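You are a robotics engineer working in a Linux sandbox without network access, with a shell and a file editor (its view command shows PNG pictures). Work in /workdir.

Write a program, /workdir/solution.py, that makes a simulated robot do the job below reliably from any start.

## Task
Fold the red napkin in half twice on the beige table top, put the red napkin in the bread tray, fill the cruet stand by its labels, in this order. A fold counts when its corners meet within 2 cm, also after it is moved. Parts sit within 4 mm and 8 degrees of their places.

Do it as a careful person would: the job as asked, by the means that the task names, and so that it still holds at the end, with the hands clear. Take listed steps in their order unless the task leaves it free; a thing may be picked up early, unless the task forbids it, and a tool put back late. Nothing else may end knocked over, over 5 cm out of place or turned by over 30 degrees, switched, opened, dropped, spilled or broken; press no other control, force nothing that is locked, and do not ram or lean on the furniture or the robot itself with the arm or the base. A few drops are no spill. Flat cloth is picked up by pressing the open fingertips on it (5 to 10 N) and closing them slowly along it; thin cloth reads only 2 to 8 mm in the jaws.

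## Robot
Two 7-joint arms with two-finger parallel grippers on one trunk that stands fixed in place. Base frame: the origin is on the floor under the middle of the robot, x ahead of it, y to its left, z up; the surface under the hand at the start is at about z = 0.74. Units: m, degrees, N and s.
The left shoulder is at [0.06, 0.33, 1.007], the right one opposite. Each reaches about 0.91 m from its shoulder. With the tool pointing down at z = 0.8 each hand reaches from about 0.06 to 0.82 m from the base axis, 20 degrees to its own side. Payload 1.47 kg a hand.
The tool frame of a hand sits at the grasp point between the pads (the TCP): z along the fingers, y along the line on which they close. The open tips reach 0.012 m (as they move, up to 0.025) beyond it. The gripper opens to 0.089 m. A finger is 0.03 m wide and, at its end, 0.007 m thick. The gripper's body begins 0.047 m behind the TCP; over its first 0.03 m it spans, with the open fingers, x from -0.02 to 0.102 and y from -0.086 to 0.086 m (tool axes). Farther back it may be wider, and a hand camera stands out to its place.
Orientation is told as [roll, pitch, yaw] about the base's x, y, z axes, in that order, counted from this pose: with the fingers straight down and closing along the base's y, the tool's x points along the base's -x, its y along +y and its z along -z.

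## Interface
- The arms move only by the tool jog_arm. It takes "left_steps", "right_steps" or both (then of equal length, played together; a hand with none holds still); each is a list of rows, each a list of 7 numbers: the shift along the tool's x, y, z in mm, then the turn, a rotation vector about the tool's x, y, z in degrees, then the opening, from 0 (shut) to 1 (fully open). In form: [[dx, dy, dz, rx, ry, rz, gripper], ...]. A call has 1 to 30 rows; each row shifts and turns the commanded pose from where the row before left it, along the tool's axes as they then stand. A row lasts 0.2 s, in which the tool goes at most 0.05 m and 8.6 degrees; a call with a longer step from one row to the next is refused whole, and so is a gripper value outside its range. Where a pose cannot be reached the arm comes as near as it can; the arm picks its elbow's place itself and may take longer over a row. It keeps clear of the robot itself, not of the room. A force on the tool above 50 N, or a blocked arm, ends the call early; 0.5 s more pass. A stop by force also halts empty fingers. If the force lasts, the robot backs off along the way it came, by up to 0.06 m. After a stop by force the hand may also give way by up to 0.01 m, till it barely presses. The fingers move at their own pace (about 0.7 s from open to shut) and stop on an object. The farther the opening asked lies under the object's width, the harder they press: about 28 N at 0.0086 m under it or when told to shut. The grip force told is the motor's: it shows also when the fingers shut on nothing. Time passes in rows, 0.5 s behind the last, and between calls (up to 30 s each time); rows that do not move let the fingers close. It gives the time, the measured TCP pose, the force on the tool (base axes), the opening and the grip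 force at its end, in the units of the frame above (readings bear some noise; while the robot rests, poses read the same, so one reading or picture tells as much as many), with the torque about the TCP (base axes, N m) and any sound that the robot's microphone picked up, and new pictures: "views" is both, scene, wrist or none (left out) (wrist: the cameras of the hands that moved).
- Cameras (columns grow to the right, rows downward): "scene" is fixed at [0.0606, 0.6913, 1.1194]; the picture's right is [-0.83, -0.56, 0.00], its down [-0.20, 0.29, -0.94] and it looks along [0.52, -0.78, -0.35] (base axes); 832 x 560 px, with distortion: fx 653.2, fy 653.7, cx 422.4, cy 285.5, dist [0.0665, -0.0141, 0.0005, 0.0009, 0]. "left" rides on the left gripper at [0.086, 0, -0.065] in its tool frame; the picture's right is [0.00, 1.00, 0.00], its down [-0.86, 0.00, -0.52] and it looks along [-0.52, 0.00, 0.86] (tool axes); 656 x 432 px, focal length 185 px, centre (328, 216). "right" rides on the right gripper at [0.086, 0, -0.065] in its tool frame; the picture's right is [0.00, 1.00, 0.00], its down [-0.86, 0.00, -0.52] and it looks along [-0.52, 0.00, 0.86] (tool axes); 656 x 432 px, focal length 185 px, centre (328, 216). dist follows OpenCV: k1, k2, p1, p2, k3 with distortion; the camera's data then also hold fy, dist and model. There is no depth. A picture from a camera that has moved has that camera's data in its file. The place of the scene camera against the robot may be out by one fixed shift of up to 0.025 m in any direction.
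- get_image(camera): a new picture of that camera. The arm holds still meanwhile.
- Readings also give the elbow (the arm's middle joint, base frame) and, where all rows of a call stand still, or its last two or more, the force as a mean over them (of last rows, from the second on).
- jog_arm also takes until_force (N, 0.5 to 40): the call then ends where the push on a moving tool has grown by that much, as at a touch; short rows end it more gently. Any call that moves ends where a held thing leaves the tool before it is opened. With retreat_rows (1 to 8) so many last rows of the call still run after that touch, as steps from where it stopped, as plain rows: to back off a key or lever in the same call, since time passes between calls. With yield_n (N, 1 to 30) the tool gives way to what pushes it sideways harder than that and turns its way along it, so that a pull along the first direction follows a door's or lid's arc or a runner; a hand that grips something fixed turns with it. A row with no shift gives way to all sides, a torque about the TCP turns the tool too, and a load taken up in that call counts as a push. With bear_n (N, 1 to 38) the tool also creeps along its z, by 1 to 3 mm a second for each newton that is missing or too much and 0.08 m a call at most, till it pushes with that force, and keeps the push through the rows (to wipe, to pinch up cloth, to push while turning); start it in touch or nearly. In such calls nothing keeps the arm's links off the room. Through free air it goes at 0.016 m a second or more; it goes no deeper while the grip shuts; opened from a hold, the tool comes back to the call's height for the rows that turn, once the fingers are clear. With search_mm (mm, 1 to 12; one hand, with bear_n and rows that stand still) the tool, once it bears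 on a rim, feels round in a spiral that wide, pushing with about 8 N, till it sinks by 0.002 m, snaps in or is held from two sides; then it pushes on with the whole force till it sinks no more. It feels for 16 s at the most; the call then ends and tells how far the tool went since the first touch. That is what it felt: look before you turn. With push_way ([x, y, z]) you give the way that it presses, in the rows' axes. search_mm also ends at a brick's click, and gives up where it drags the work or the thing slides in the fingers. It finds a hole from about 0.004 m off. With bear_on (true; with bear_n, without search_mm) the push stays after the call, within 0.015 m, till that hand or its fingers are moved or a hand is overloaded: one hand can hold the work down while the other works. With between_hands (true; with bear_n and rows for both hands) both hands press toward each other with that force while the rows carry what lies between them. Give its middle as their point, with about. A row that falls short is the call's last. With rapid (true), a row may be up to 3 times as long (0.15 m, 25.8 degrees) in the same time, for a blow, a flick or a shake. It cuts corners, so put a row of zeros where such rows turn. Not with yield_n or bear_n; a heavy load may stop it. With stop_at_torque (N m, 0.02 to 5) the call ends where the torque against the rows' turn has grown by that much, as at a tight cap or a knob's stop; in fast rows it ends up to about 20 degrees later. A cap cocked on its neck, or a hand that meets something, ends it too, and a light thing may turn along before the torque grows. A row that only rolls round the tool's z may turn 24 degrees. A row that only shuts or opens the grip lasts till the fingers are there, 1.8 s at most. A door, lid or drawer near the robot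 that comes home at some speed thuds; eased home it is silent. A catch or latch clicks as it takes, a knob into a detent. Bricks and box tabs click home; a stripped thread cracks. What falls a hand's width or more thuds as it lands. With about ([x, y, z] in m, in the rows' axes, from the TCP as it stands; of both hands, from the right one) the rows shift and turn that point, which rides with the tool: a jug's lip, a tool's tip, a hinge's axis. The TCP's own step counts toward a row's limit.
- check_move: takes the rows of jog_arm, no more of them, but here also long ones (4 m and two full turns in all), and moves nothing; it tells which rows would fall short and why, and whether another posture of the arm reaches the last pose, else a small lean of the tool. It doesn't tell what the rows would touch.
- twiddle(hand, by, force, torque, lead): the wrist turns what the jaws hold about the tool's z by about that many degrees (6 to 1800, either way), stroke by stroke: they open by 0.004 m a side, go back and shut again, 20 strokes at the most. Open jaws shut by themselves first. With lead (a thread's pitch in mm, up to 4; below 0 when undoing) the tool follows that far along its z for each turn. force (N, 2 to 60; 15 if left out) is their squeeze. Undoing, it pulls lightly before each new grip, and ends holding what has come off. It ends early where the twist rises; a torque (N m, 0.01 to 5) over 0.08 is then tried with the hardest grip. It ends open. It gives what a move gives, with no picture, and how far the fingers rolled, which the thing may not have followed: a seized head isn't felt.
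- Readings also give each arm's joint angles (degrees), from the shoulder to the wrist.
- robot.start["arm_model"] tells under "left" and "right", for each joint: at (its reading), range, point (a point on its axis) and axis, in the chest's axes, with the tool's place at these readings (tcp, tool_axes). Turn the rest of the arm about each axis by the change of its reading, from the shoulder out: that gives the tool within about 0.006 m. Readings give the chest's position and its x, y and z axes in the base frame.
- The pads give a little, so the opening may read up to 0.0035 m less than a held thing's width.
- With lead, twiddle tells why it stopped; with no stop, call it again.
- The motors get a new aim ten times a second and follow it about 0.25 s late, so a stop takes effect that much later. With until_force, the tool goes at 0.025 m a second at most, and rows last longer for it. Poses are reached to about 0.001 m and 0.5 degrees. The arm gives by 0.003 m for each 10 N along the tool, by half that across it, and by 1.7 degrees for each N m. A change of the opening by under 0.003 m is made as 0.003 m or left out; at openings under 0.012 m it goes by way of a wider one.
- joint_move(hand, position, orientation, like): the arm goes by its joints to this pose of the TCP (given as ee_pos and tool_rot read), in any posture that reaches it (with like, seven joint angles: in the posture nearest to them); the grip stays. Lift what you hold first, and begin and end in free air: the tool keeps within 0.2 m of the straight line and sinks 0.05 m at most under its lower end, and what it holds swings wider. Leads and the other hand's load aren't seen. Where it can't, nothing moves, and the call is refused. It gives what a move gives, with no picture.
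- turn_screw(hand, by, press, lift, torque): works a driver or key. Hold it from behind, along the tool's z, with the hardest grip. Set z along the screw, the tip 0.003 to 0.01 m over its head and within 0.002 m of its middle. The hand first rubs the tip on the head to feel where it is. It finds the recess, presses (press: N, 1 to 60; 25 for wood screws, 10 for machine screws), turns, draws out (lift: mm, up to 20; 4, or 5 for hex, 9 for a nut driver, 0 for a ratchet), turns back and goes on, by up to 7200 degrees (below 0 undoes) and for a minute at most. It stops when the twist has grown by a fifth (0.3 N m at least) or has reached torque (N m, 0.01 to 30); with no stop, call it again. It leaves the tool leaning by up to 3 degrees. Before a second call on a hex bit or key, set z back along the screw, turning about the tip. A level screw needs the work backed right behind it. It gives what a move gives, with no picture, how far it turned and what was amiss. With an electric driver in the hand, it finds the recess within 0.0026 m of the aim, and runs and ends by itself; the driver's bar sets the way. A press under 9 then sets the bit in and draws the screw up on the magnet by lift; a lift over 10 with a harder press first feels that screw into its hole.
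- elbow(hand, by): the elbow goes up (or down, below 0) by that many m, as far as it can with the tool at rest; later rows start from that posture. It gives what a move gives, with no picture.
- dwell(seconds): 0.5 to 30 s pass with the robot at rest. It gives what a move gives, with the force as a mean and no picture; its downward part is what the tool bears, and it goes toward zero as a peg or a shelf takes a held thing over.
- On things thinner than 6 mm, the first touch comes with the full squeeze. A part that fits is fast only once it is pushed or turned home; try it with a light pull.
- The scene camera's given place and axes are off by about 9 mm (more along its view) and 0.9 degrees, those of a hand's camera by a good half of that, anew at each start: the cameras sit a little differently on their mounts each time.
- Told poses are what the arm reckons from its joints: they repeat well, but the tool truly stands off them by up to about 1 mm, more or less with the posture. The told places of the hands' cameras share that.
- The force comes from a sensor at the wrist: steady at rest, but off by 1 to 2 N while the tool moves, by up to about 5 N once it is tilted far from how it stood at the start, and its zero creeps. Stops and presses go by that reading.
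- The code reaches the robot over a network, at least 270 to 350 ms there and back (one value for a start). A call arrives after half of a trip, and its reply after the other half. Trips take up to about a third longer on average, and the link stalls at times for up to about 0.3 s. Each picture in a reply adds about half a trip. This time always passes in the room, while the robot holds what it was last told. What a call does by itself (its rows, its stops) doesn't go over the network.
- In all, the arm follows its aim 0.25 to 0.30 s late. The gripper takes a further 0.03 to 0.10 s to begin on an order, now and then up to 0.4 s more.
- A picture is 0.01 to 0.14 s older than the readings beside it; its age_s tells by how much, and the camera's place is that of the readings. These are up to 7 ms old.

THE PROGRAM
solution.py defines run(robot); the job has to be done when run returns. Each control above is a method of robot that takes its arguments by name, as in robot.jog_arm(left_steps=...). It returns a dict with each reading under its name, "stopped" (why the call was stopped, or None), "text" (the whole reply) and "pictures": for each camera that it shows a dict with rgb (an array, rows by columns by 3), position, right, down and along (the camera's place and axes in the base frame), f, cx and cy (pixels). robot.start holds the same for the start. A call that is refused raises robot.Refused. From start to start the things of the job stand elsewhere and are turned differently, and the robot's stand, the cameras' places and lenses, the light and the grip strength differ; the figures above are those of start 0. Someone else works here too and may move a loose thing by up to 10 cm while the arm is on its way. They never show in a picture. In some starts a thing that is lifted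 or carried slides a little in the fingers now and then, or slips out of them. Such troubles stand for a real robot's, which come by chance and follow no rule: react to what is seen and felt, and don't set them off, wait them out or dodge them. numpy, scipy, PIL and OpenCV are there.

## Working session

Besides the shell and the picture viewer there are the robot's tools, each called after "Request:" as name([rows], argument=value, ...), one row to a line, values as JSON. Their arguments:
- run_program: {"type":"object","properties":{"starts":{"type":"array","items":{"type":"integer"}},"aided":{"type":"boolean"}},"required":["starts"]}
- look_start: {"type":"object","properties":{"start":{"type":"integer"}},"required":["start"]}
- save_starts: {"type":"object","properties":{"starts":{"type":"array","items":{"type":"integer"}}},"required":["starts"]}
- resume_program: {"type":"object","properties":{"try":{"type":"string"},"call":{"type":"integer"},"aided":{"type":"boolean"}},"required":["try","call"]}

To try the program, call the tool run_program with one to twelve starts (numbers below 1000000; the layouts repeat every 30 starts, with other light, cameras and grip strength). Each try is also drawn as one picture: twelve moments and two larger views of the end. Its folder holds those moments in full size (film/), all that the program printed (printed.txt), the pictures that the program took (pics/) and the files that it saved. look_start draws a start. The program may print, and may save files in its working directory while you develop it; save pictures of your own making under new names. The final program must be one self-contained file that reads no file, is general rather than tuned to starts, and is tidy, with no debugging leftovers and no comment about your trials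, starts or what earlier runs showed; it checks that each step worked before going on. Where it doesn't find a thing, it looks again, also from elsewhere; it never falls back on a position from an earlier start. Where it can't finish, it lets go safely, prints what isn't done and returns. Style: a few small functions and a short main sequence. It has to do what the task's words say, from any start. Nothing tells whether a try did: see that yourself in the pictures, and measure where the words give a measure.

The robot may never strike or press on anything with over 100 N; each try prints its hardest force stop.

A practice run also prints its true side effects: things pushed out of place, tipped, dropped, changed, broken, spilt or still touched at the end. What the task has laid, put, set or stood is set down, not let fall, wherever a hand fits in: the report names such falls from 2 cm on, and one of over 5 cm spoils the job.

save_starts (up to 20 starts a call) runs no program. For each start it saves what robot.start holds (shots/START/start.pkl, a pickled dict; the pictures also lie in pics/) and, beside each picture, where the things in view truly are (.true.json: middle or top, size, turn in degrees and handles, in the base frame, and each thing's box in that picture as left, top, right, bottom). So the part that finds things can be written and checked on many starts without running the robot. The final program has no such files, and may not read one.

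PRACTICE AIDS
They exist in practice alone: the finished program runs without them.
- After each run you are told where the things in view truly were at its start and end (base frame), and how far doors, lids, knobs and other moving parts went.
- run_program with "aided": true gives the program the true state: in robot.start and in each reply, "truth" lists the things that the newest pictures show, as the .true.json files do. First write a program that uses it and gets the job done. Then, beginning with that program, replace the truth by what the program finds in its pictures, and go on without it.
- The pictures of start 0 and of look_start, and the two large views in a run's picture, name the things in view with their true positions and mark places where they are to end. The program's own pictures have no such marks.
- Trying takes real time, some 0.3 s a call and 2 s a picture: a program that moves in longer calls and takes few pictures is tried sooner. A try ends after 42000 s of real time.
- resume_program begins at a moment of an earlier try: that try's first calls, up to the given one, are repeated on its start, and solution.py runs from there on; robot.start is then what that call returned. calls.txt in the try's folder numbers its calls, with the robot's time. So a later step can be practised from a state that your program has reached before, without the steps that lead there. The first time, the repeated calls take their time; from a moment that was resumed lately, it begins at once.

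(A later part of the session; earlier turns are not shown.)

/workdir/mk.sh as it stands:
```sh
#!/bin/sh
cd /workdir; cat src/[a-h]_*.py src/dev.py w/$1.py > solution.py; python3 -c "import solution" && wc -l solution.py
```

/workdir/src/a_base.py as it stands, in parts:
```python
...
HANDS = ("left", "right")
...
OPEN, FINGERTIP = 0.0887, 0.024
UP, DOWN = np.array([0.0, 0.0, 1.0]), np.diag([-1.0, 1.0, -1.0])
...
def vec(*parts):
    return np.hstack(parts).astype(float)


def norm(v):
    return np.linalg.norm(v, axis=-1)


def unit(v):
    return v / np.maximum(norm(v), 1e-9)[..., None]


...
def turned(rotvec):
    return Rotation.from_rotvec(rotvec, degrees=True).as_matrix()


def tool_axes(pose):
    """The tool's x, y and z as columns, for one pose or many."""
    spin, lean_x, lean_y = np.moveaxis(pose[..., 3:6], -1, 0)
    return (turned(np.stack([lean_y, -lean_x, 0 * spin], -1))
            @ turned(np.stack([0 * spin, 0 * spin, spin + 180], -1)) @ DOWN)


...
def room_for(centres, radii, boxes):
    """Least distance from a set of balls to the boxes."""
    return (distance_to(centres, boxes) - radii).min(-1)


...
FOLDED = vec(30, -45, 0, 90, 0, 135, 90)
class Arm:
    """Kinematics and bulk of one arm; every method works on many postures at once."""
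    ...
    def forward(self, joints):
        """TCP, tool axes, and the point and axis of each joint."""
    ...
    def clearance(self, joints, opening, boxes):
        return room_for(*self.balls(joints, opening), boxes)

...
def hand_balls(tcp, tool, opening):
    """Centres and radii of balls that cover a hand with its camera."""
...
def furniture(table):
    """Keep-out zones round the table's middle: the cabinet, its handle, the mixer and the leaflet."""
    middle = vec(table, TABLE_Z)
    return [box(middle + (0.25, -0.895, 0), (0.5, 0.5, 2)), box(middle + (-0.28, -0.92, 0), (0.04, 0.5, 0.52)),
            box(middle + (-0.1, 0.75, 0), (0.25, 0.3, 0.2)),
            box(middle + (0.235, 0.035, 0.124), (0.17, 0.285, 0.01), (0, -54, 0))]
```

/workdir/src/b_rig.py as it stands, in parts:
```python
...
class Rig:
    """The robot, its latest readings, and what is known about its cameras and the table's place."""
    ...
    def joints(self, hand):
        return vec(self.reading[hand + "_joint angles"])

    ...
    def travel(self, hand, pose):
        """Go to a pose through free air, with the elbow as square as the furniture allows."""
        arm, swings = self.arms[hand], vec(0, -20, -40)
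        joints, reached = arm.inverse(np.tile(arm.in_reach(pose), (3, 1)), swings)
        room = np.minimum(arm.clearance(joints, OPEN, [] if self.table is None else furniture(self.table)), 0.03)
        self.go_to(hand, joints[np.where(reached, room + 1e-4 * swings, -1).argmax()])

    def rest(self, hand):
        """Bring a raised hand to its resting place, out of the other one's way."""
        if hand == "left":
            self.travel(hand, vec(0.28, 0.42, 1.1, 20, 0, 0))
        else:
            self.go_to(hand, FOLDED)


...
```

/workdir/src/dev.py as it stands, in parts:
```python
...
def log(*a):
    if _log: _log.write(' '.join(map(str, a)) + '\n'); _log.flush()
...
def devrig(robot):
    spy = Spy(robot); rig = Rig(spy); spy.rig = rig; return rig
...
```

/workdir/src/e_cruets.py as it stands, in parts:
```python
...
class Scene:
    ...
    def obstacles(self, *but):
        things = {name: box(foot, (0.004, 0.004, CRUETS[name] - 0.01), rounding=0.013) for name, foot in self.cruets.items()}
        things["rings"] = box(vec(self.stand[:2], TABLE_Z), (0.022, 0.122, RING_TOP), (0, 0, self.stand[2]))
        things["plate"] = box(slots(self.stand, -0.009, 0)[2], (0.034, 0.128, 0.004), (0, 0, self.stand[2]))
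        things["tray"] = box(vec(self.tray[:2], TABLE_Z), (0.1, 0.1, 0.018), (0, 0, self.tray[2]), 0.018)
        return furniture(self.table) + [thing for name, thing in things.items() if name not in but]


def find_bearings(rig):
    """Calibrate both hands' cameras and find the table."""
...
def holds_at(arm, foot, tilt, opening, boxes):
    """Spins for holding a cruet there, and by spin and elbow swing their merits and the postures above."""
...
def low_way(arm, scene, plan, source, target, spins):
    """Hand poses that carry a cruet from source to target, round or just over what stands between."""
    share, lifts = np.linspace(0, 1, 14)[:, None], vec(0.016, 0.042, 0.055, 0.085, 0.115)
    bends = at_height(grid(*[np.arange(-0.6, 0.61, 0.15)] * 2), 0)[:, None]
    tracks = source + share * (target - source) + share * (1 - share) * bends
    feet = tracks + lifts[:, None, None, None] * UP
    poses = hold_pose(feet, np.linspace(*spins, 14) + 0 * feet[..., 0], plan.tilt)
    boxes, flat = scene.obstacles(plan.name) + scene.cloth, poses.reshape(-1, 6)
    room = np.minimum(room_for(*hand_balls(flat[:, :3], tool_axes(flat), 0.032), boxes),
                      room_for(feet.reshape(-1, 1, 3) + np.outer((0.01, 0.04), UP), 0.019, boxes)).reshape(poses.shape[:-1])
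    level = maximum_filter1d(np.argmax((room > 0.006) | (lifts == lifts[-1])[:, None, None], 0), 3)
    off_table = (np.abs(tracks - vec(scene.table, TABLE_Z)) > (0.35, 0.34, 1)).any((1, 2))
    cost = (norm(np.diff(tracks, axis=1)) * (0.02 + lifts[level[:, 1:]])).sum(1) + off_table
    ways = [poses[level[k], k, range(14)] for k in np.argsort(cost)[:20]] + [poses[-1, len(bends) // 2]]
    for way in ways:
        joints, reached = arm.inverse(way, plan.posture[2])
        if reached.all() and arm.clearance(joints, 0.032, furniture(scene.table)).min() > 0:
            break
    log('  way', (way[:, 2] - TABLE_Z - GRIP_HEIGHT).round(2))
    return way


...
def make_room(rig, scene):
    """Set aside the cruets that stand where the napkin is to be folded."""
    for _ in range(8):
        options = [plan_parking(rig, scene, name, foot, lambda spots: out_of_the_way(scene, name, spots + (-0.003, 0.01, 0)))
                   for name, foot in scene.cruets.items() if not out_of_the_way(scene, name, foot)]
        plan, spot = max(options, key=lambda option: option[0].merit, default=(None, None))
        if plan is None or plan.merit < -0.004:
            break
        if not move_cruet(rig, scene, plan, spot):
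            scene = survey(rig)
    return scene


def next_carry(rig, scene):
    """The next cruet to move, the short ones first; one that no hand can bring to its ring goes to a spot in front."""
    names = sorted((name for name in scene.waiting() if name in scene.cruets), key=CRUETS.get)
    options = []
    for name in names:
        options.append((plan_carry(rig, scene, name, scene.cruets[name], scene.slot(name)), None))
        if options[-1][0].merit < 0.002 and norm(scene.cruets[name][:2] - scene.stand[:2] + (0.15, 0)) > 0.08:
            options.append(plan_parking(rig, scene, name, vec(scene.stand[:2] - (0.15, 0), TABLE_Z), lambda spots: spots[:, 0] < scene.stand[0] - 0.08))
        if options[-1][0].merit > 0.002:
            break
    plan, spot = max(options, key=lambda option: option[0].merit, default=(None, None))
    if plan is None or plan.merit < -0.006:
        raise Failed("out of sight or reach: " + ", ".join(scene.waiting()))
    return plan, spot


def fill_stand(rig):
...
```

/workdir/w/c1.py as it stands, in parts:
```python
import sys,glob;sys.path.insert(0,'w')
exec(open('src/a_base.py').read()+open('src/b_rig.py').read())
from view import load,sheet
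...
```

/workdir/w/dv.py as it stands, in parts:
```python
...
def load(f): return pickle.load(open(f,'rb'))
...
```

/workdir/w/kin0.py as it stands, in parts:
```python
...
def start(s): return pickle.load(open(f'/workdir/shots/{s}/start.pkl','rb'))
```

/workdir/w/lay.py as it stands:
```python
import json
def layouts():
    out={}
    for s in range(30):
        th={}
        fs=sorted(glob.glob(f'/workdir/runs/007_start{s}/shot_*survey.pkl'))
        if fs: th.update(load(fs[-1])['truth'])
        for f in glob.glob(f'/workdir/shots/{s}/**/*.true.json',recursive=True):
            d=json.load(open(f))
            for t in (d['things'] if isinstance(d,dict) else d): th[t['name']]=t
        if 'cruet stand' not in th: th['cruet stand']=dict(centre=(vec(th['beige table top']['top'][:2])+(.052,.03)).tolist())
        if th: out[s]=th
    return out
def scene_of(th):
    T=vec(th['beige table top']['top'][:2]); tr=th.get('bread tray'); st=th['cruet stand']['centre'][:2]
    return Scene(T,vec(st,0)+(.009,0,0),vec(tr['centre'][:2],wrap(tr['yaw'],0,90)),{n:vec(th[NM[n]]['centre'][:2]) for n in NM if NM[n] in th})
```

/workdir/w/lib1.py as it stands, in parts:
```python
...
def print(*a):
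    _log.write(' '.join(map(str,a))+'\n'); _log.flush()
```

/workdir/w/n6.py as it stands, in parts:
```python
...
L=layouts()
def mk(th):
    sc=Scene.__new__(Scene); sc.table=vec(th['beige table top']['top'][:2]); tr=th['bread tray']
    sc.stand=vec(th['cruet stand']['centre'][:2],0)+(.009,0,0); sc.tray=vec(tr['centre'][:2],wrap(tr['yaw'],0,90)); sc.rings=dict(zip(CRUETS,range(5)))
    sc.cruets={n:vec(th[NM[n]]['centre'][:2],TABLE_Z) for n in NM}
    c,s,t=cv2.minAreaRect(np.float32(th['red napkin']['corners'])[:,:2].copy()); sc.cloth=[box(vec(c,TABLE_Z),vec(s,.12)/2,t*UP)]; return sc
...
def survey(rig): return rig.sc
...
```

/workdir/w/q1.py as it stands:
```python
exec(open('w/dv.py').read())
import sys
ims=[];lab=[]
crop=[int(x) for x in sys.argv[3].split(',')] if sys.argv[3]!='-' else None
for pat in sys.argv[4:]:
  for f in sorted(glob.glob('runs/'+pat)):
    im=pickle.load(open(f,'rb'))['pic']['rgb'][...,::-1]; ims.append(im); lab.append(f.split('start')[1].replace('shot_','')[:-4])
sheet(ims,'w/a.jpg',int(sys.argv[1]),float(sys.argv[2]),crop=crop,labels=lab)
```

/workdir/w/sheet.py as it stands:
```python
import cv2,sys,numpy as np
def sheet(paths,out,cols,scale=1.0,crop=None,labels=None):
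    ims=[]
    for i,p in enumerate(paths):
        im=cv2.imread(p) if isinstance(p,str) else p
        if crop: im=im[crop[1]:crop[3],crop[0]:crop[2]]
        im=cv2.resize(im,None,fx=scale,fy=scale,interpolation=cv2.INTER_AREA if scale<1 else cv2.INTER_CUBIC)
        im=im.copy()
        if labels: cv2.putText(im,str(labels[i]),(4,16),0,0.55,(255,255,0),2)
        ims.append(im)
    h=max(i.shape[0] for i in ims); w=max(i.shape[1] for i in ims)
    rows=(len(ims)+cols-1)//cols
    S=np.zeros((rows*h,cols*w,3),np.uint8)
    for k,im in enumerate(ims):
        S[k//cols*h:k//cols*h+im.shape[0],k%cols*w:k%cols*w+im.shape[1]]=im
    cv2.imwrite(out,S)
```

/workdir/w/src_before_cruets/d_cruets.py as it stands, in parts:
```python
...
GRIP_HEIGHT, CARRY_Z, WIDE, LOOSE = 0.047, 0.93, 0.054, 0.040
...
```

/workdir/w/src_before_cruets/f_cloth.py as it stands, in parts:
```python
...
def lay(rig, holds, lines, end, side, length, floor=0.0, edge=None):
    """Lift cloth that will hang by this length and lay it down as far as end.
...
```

```bash
cd /workdir; cat > w/ed.py <<'E'
def sub(f,a,b,n=1):
    f='/workdir/src/'+f; s=open(f).read(); assert a in s,(f,a); open(f,'w').write(s.replace(a,b,n))
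def cut(f,a,b,new=''):
    f='/workdir/src/'+f; s=open(f).read(); i=s.index(a); j=s.index(b,i) if b else len(s); open(f,'w').write(s[:i]+new+s[j:])
E
python3 - <<'E'
exec(open('w/ed.py').read())
sub('a_base.py','    return Rotation.from_rotvec(rotvec, degrees=True).as_matrix()','    return Rotation.from_rotvec(np.reshape(rotvec, (-1, 3)), degrees=True).as_matrix().reshape(np.shape(rotvec) + (3,))')
sub('e_cruets.py','''    boxes, flat = scene.obstacles(plan.name) + scene.cloth, poses.reshape(-1, 6)
    room = np.minimum(room_for(*hand_balls(flat[:, :3], tool_axes(flat), 0.032), boxes),
                      room_for(feet.reshape(-1, 1, 3) + np.outer((0.01, 0.04), UP), 0.019, boxes)).reshape(poses.shape[:-1])
''','''    boxes = scene.obstacles(plan.name) + scene.cloth
    room = np.minimum(room_for(*hand_balls(poses[..., :3], tool_axes(poses), 0.032), boxes),
                      room_for(feet[..., None, :] + np.outer((0.01, 0.04), UP), 0.019, boxes))
''')
E
(python3 w/n6.py 'range(15)' > /tmp/a.txt &  python3 w/n6.py 'range(15,30)' > /tmp/b.txt; wait; cat /tmp/a.txt /tmp/b.txt)
```

```text
0 [ 0.66 -0.05] pepR0:15h2>-5,-9 | pepL15:13h5 herL28:12h5 oilR15:12h5 vinR15:12h5 out of sight or reach: salt 10
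1 [0.66 0.  ] vinR0:14h2>0,-21 salR0:15h2>-3,-9 | salL15:13h5 pepL15:13h5 herL28:12h5 oilR28:11h5 vinR15:10h5 3
2 [0.61 0.05] | salL28:12h5 pepL0:14h5 herL15:13h5 oilR15:11h5 vinR28:9h5 2
3 [ 0.66 -0.05] herL0:15h2>6,22 salR15:12h5>-1,-27 | salR40:10h6 pepR28:10h5 herL28:12h5 oilR15:12h5 vinR15:13h5 3
4 [0.66 0.  ] herL0:15h2>6,28 | salR28:11h5 pepR28:7h5 herL28:12h5 oilR28:10h5 vinR15:11h5 3
5 [ 0.71 -0.05] herL15:13h4>6,22 | salR28:11h6 pepR40:5h5 herL40:11h5 oilR40:9h5 vinR28:7h5 2
6 [ 0.66 -0.05] herL0:15h2>6,28 vinR0:15h2>-5,-13 | salR28:11h6 pepR28:9h5 herL28:12h5 oilR15:13h5 vinR15:13h5 3
7 [ 0.66 -0.05] salR0:15h4>-3,-15 | salL28:12h5 pepL15:13h5 herL28:12h5 oilR15:12h5 vinR15:12h5 2
8 [ 0.66 -0.05] herL0:15h2>6,24 | salL15:13h5 pepR28:10h5 herL28:12h5 oilR28:9h5 vinR15:12h5 2
9 [0.66 0.  ] herL0:15h2>6,22 vinR0:15h9>-5,-13 | salL28:11h5 pepR40:8h5 herL28:12h5 oilR28:10h5 vinR15:11h5 3
10 [0.66 0.  ] herL0:15h2>6,32 | salR28:11h5 pepR28:7h5 herL28:12h5 oilR28:10h5 vinR15:11h5 2
11 [ 0.61 -0.05] herL0:15h4>6,22 | salR28:10h6 pepR15:11h5 herL15:13h5 oilR0:13h5 vinR0:14h5 2
12 [ 0.71 -0.05] salR0:14h6>-1,-23 herL15:13h2>6,22 pepL15:13h8>6,30 | salR28:11h5 pepL40:7h5 herL40:11h5 oilR28:4h5 vinR28:7h5 3
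13 [0.56 0.  ] herL0:15h4>6,28 salL0:15h2>-33,-9 | salL0:15h5 pepR0:14h5 herL0:15h5 oilL28:11h5 vinR0:13h5 2
14 [0.56 0.  ] herL0:15h2>6,26 pepL15:13h8>0,-21 | salR28:10h9 pepL15:13h5 herL0:15h5 oilR0:13h5 vinR0:13h5 2
15 [0.66 0.05] pepL0:15h2>-5,-9 | salL28:12h5 pepL0:14h5 herL15:13h5 oilR40:8h5 vinL15:13h5 2
16 [0.56 0.  ] herL0:15h2>6,30 | salL15:13h5 pepL0:14h5 herL0:15h5 oilR15:10h5 vinR0:13h5 2
17 [0.71 0.05] pepR0:14h2>-3,-9 herL15:13h2>6,22 salR15:12h4>6,-19 | salR15:12h4>-9,2 salL15:13h5 pepL28:7h5 herL28:12h5 oilL40:5h5 vinR0:14h2>-9,2 vinR40:-0h5 4
18 [ 0.61 -0.05] pepL0:15h2>6,22 herL0:15h2>6,30 | salR15:12h5 pepL0:14h5 herL15:13h5 oilR40:8h12 vinR0:14h5 2
19 [ 0.61 -0.05] | salL40:7h12 pepL15:13h5 herR28:7h5 oilR15:10h5 vinR0:13h5 2
20 [0.56 0.  ] vinL0:15h2>-3,-13 | salL15:13h5 pepL15:13h5 herL0:15h5 oilL28:11h5 vinL0:15h5 2
21 [0.66 0.  ] herR0:14h2>-5,-9 | pepR28:11h5 herR15:13h5 oilR40:9h5 vinR15:11h5 salR40:2h11>-9,10 salL0:14h5 10
22 [0.71 0.1 ] herL15:13h2>6,26 pepR15:12h4>2,-15 | salL28:12h5 pepL28:7h5 herL28:12h5 oilL28:7h6 vinL28:6h5 3
23 [0.61 0.  ] vinL0:15h9>-5,-13 | salL15:13h5 pepL28:11h5 herL15:13h5 oilR15:12h5 vinR0:14h5 2
24 [ 0.71 -0.05] salR0:15h2>-5,-9 pepR0:15h2>2,-15 herL15:13h2>6,22 | salL15:13h5 pepR40:3h5 herL40:11h5 oilR40:8h5 vinR28:7h5 3
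25 [ 0.61 -0.05] vinR0:15h2>-3,-17 pepL0:15h2>6,22 | salR15:13h5 pepL0:14h5 herR15:13h5 oilR0:14h5 vinR0:14h5 2
26 [0.66 0.  ] vinR0:15h2>-3,-13 herL0:15h2>6,22 | salR28:12h5 pepL40:6h5 herL28:12h5 oilR28:10h5 vinR15:11h5 3
27 [0.66 0.  ] herL0:15h2>6,24 salL0:15h9>-5,-9 | salL0:15h5 pepR28:7h5 herL28:12h5 oilL28:12h5 vinR15:10h5 3
28 [ 0.61 -0.05] pepR15:8h8>2,-30 | salR15:12h5 pepR28:6h5 herL15:13h5 oilR0:13h5 vinR0:14h5 3
29 [0.56 0.  ] herL0:15h2>6,26 salL0:15h9>-5,-9 | salL0:15h5 pepR0:13h5 herL0:15h5 oilL15:13h5 vinL15:13h5 2
```

```bash
cd /workdir; grep -n "salt\|NO PLAN" runs/007_start0/log.txt | cut -c1-200 | head; cat > w/n7.py <<'E'
__name__='x'; exec(open('w/n6.py').read())
for s in (0,21):
    th=L[s]; st=load(f'shots/{s}/start.pkl'); arm=Arm(st,'right'); sc=mk(th); f=sc.cruets['salt']; print(f, f[:2]-sc.table)
    for tilt in (28,40,50,60):
        for nm,b in (('all',scene_boxes:=sc.obstacles('salt','oil','vinegar','pepper')),('noleaf',scene_boxes[:3]+scene_boxes[4:]),('nofridge',scene_boxes[2:])):
            sp,m,q=holds_at(arm,f,tilt,WIDE,b); i,j=np.unravel_index(m.argmax(),m.shape); print(tilt,nm,round(m.max()+1e-4*tilt,3),round(sp[i]),j,(m>-1).sum(),end=' | ')
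        print()
E
python3 w/n7.py; python3 w/q1.py 2 1 - '007_start0/shot_01[246]*survey.pkl' '007_start0/shot_*salt-over.pkl'
```

```text
9:salt right 40 merit -0.013 -0.014 q [ 16.  44. -20.  80.  30.  20. -19.]
22:END salt ([0.721, 0.08, 0.776], 0, [0.745, 0.807]) err [0. 0.]
[ 0.845 -0.327  0.74 ] [ 0.185 -0.277]
28 all -0.01 0 2 21 | 28 noleaf 0.014 -30 1 21 | 28 nofridge -0.006 15 0 21 | 
40 all -0.007 15 2 19 | 40 noleaf 0.014 -30 1 19 | 40 nofridge -0.006 15 0 19 | 
50 all -0.006 15 1 22 | 50 noleaf 0.014 -60 0 22 | 50 nofridge -0.005 15 0 22 | 
60 all -0.006 15 1 23 | 60 noleaf 0.015 -45 0 23 | 60 nofridge -0.006 15 0 23 | 
[ 0.797 -0.276  0.74 ] [ 0.137 -0.276]
28 all 0.002 -26 1 27 | 28 noleaf 0.014 -41 1 27 | 28 nofridge 0.015 34 0 27 | 
40 all 0.005 4 2 25 | 40 noleaf 0.014 -41 1 25 | 40 nofridge 0.015 34 0 25 | 
50 all 0.012 19 2 28 | 50 noleaf 0.014 -71 0 28 | 50 nofridge 0.015 34 0 28 | 
60 all 0.007 19 2 29 | 60 noleaf 0.014 -56 0 29 | 60 nofridge 0.015 34 0 29 | 
```

View /workdir/w/a.jpg

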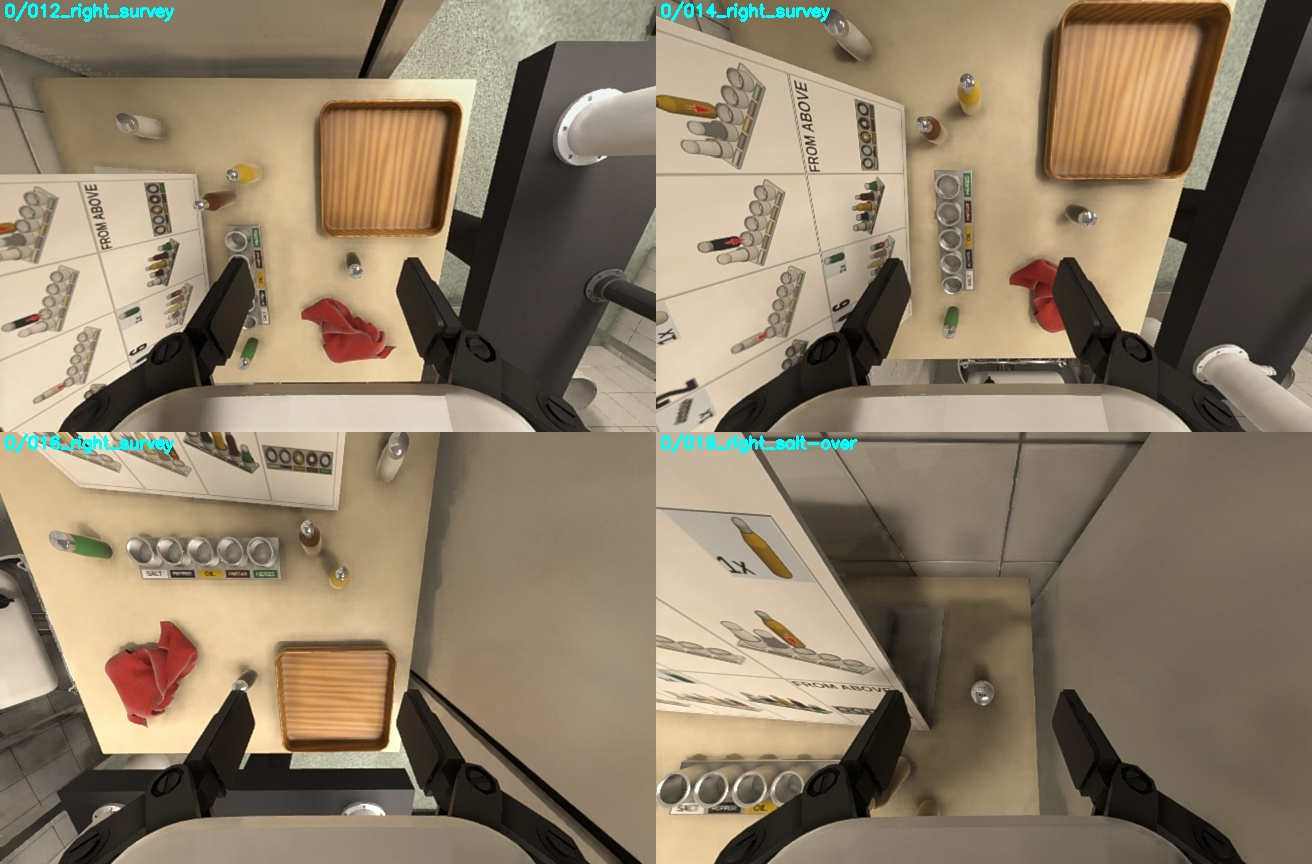

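```bash
cd /workdir; python3 - <<'E'
exec(open('w/ed.py').read())
sub('e_cruets.py','plan.merit < -0.006','plan.merit < -0.025')
sub('e_cruets.py','(-0.003, 0.01, 0)','(-0.003, 0.025, 0)')
E
cat > w/n8.py <<'E'
exec(open('w/dv.py').read()); exec(open('w/lay.py').read())
L=layouts()
class Rob:
    Refused=KeyError
for s,th in L.items():
    st=load(f'shots/{s}/start.pkl'); r=Rob(); r.start=dict(st); rig=Rig(r); T=vec(th['beige table top']['top'][:2]); out=[]
    def swing(hand,j):
        a=rig.arms[hand]; q=np.linspace(rig.joints(hand),j,20); c=a.clearance(q,OPEN,furniture(T)); tcp=a.forward(q)[0]
        dev=norm(np.cross(tcp-tcp[0],unit(tcp[-1]-tcp[0]))).max()
        out.append(f"{hand[0]}{j.round().astype(int).tolist() if len(out)<3 and hand=='right' else ''} c{1000*c[0]:.0f}/{1000*c.min():.0f}/{1000*c[-1]:.0f}"+(f' DEV{dev:.2f}' if dev>.19 else '')); rig.reading[hand+'_joint angles']=j
    rig.swing=swing
    rig.travel('left',vec(.4,.22,1.1,90,0,0)); rig.table=T; out.clear()
    rig.travel('right',vec(T+(-.07,0),1.0,-90,0,0)); out.append('|'); rig.travel('left',vec(T+(-.07,.25),1.0,90,0,0)); out.append('|')
    rig.travel('right',vec(T+(-.07,-.19),1.0,-90,0,0)); out.append('|'); rig.rest('right'); out.append('|'); rig.travel('right',vec(T+(-.04,-.01),.9,0,12,0))
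    print(s,' '.join(out))
print(rig.arms['right'].forward(FOLDED[None])[0])
E
python3 w/n8.py
```

```text
0 r[28, 25, 0, 78, 0, 77, 118] c4/4/109 | l c214/143/143 | r c109/37/37 | r c37/37/192 | r c192/108/108
1 r[32, 31, 0, 69, 0, 80, 122] c17/17/79 | l c241/143/143 | r c79/36/36 | r c36/36/186 r c186/172/172 | r c172/78/78
2 r[38, 28, 0, 73, 0, 78, 128] c-9/-9/33 | l c271/143/143 | r c33/4/4 | r c4/1/60 r c60/41/124 | r c124/27/31
3 r[28, 25, 0, 78, 0, 77, 118] c30/30/109 | l c214/143/143 | r c109/37/37 | r c37/37/192 | r c192/108/108
4 r[32, 31, 0, 69, 0, 80, 122] c-3/-3/79 | l c241/143/143 | r c79/36/36 | r c36/36/187 r c187/172/172 | r c172/78/78
5 r[26, 37, 0, 59, 0, 84, 116] c53/53/124 | l c214/143/143 | r c124/29/29 | r c29/29/230 | r c230/125/125
6 r[28, 25, 0, 78, 0, 77, 118] c18/18/109 | l c214/143/143 | r c109/37/37 | r c37/37/192 | r c192/108/108
7 r[28, 25, 0, 78, 0, 77, 118] c13/13/109 | l c214/143/143 | r c109/38/38 | r c38/38/192 | r c192/108/108
8 r[28, 25, 0, 78, 0, 77, 118] c8/8/109 | l c214/143/143 | r c109/37/37 | r c37/37/192 | r c192/108/108
9 r[32, 31, 0, 68, 0, 80, 122] c-21/-21/79 | l c241/143/143 | r c79/36/36 | r c36/36/187 r c187/172/172 | r c172/78/78
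10 r[32, 31, 0, 68, 0, 80, 122] c14/14/79 | l c241/143/143 | r c79/36/36 | r c36/36/186 r c186/172/172 | r c172/78/78
11 r[30, 16, 0, 92, 0, 73, 120] c2/2/92 | l c214/143/143 | r c92/29/29 | r c29/21/161 | r c161/91/91
12 r[26, 37, 0, 59, 0, 83, 116] c49/49/124 | l c214/143/143 | r c124/29/29 | r c29/29/230 | r c230/125/125
13 r[37, 13, 0, 95, 0, 72, 127] c-31/-31/41 | l c241/143/143 | r c41/-0/-0 | r c-0/-1/102 | r c102/38/42
14 r[37, 13, 0, 95, 0, 72, 127] c-27/-28/41 | l c241/143/143 | r c41/0/0 | r c0/-1/102 | r c102/38/42
15 r[36, 40, 0, 55, 0, 85, 126] c-44/-44/52 | l c271/143/143 | r c52/23/23 | r c23/19/171 r c171/162/162 | r c162/49/50
16 r[37, 13, 0, 95, 0, 72, 127] c-32/-33/41 | l c241/143/143 | r c41/0/0 | r c0/-1/102 | r c102/38/42
17 r[-50, -45, 0, 90, 0, 135, 90] c-42/-42/218 r[30, -45, 0, 90, 0, 135, 90] c218/174/205 r[33, 41, 0, 55, 0, 76, 123] c205/70/70 | l c271/143/143 | r c70/37/37 | r c37/22/206 r c206/204/205 | r c205/68/69
18 r[30, 16, 0, 92, 0, 73, 120] c-0/-0/91 | l c214/143/143 | r c91/29/29 | r c29/21/160 | r c160/90/90
19 r[30, 16, 0, 92, 0, 73, 120] c9/9/92 | l c214/143/143 | r c92/28/28 | r c28/21/161 | r c161/90/90
20 r[-72, -45, 0, 90, 0, 135, 90] c-68/-68/123 r[30, -45, 0, 90, 0, 135, 90] c123/58/102 r[37, 13, 0, 95, 0, 72, 128] c102/39/41 | l c241/143/143 | r c41/0/0 | r c0/-1/102 | r c102/38/42
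21 r[32, 31, 0, 69, 0, 80, 122] c-17/-17/79 | l c241/143/143 | r c79/36/36 | r c36/36/186 r c186/171/171 | r c171/78/78
22 r[-49, -45, 0, 90, 0, 135, 90] c-64/-64/215 r[30, -45, 0, 90, 0, 135, 90] c215/172/196 r[37, 40, 0, 60, 0, 65, 127] c196/45/48 | l c305/143/143 | r c48/22/22 | r c22/6/78 r c78/67/196 | r c196/42/44
23 r[35, 21, 0, 84, 0, 75, 125] c20/20/60 | l c241/143/143 | r c60/15/15 | r c15/15/97 r c97/79/136 | r c136/58/59
24 r[26, 37, 0, 59, 0, 84, 116] c46/46/124 | l c214/143/143 | r c124/29/29 | r c29/29/230 | r c230/125/125
25 r[30, 16, 0, 92, 0, 73, 120] c-27/-27/91 | l c214/143/143 | r c91/29/29 | r c29/21/160 | r c160/90/90
26 r[32, 31, 0, 69, 0, 80, 122] c28/28/79 | l c241/143/143 | r c79/36/36 | r c36/36/187 r c187/172/172 | r c172/78/78
27 r[-42, -45, 0, 90, 0, 135, 90] c-67/-67/157 r[30, -45, 0, 90, 0, 135, 90] c157/139/172 r[32, 31, 0, 68, 0, 80, 122] c172/78/79 | l c241/143/143 | r c79/36/36 | r c36/36/186 r c186/172/172 | r c172/78/78
28 r[30, 16, 0, 92, 0, 73, 120] c-8/-8/92 | l c214/143/143 | r c92/29/29 | r c29/21/160 | r c160/90/90
29 r[37, 13, 0, 95, 0, 72, 127] c-67/-67/41 | l c241/143/143 | r c41/0/0 | r c0/-1/102 | r c102/38/42
[[ 0.141 -0.283  1.302]]
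```

```bash
cd /workdir; cat > w/x3.py <<'E'
def run(robot):
    rig=devrig(robot); spy=rig.robot
    try:
        spy.tag='cal'; find_bearings(rig); log('shifts',rig.shifts,'t',rig.reading['time'])
        sc=make_room(rig,survey(rig)); log('ROOM t',rig.reading['time'])
        fill_stand(rig); log('FILLED t',rig.reading['time'])
    except Exception: log(traceback.format_exc())
    for h in HANDS: rig.rest(h)
    log('cpu',time.process_time())
E
./mk.sh x3
```

```text
1362 solution.py
```

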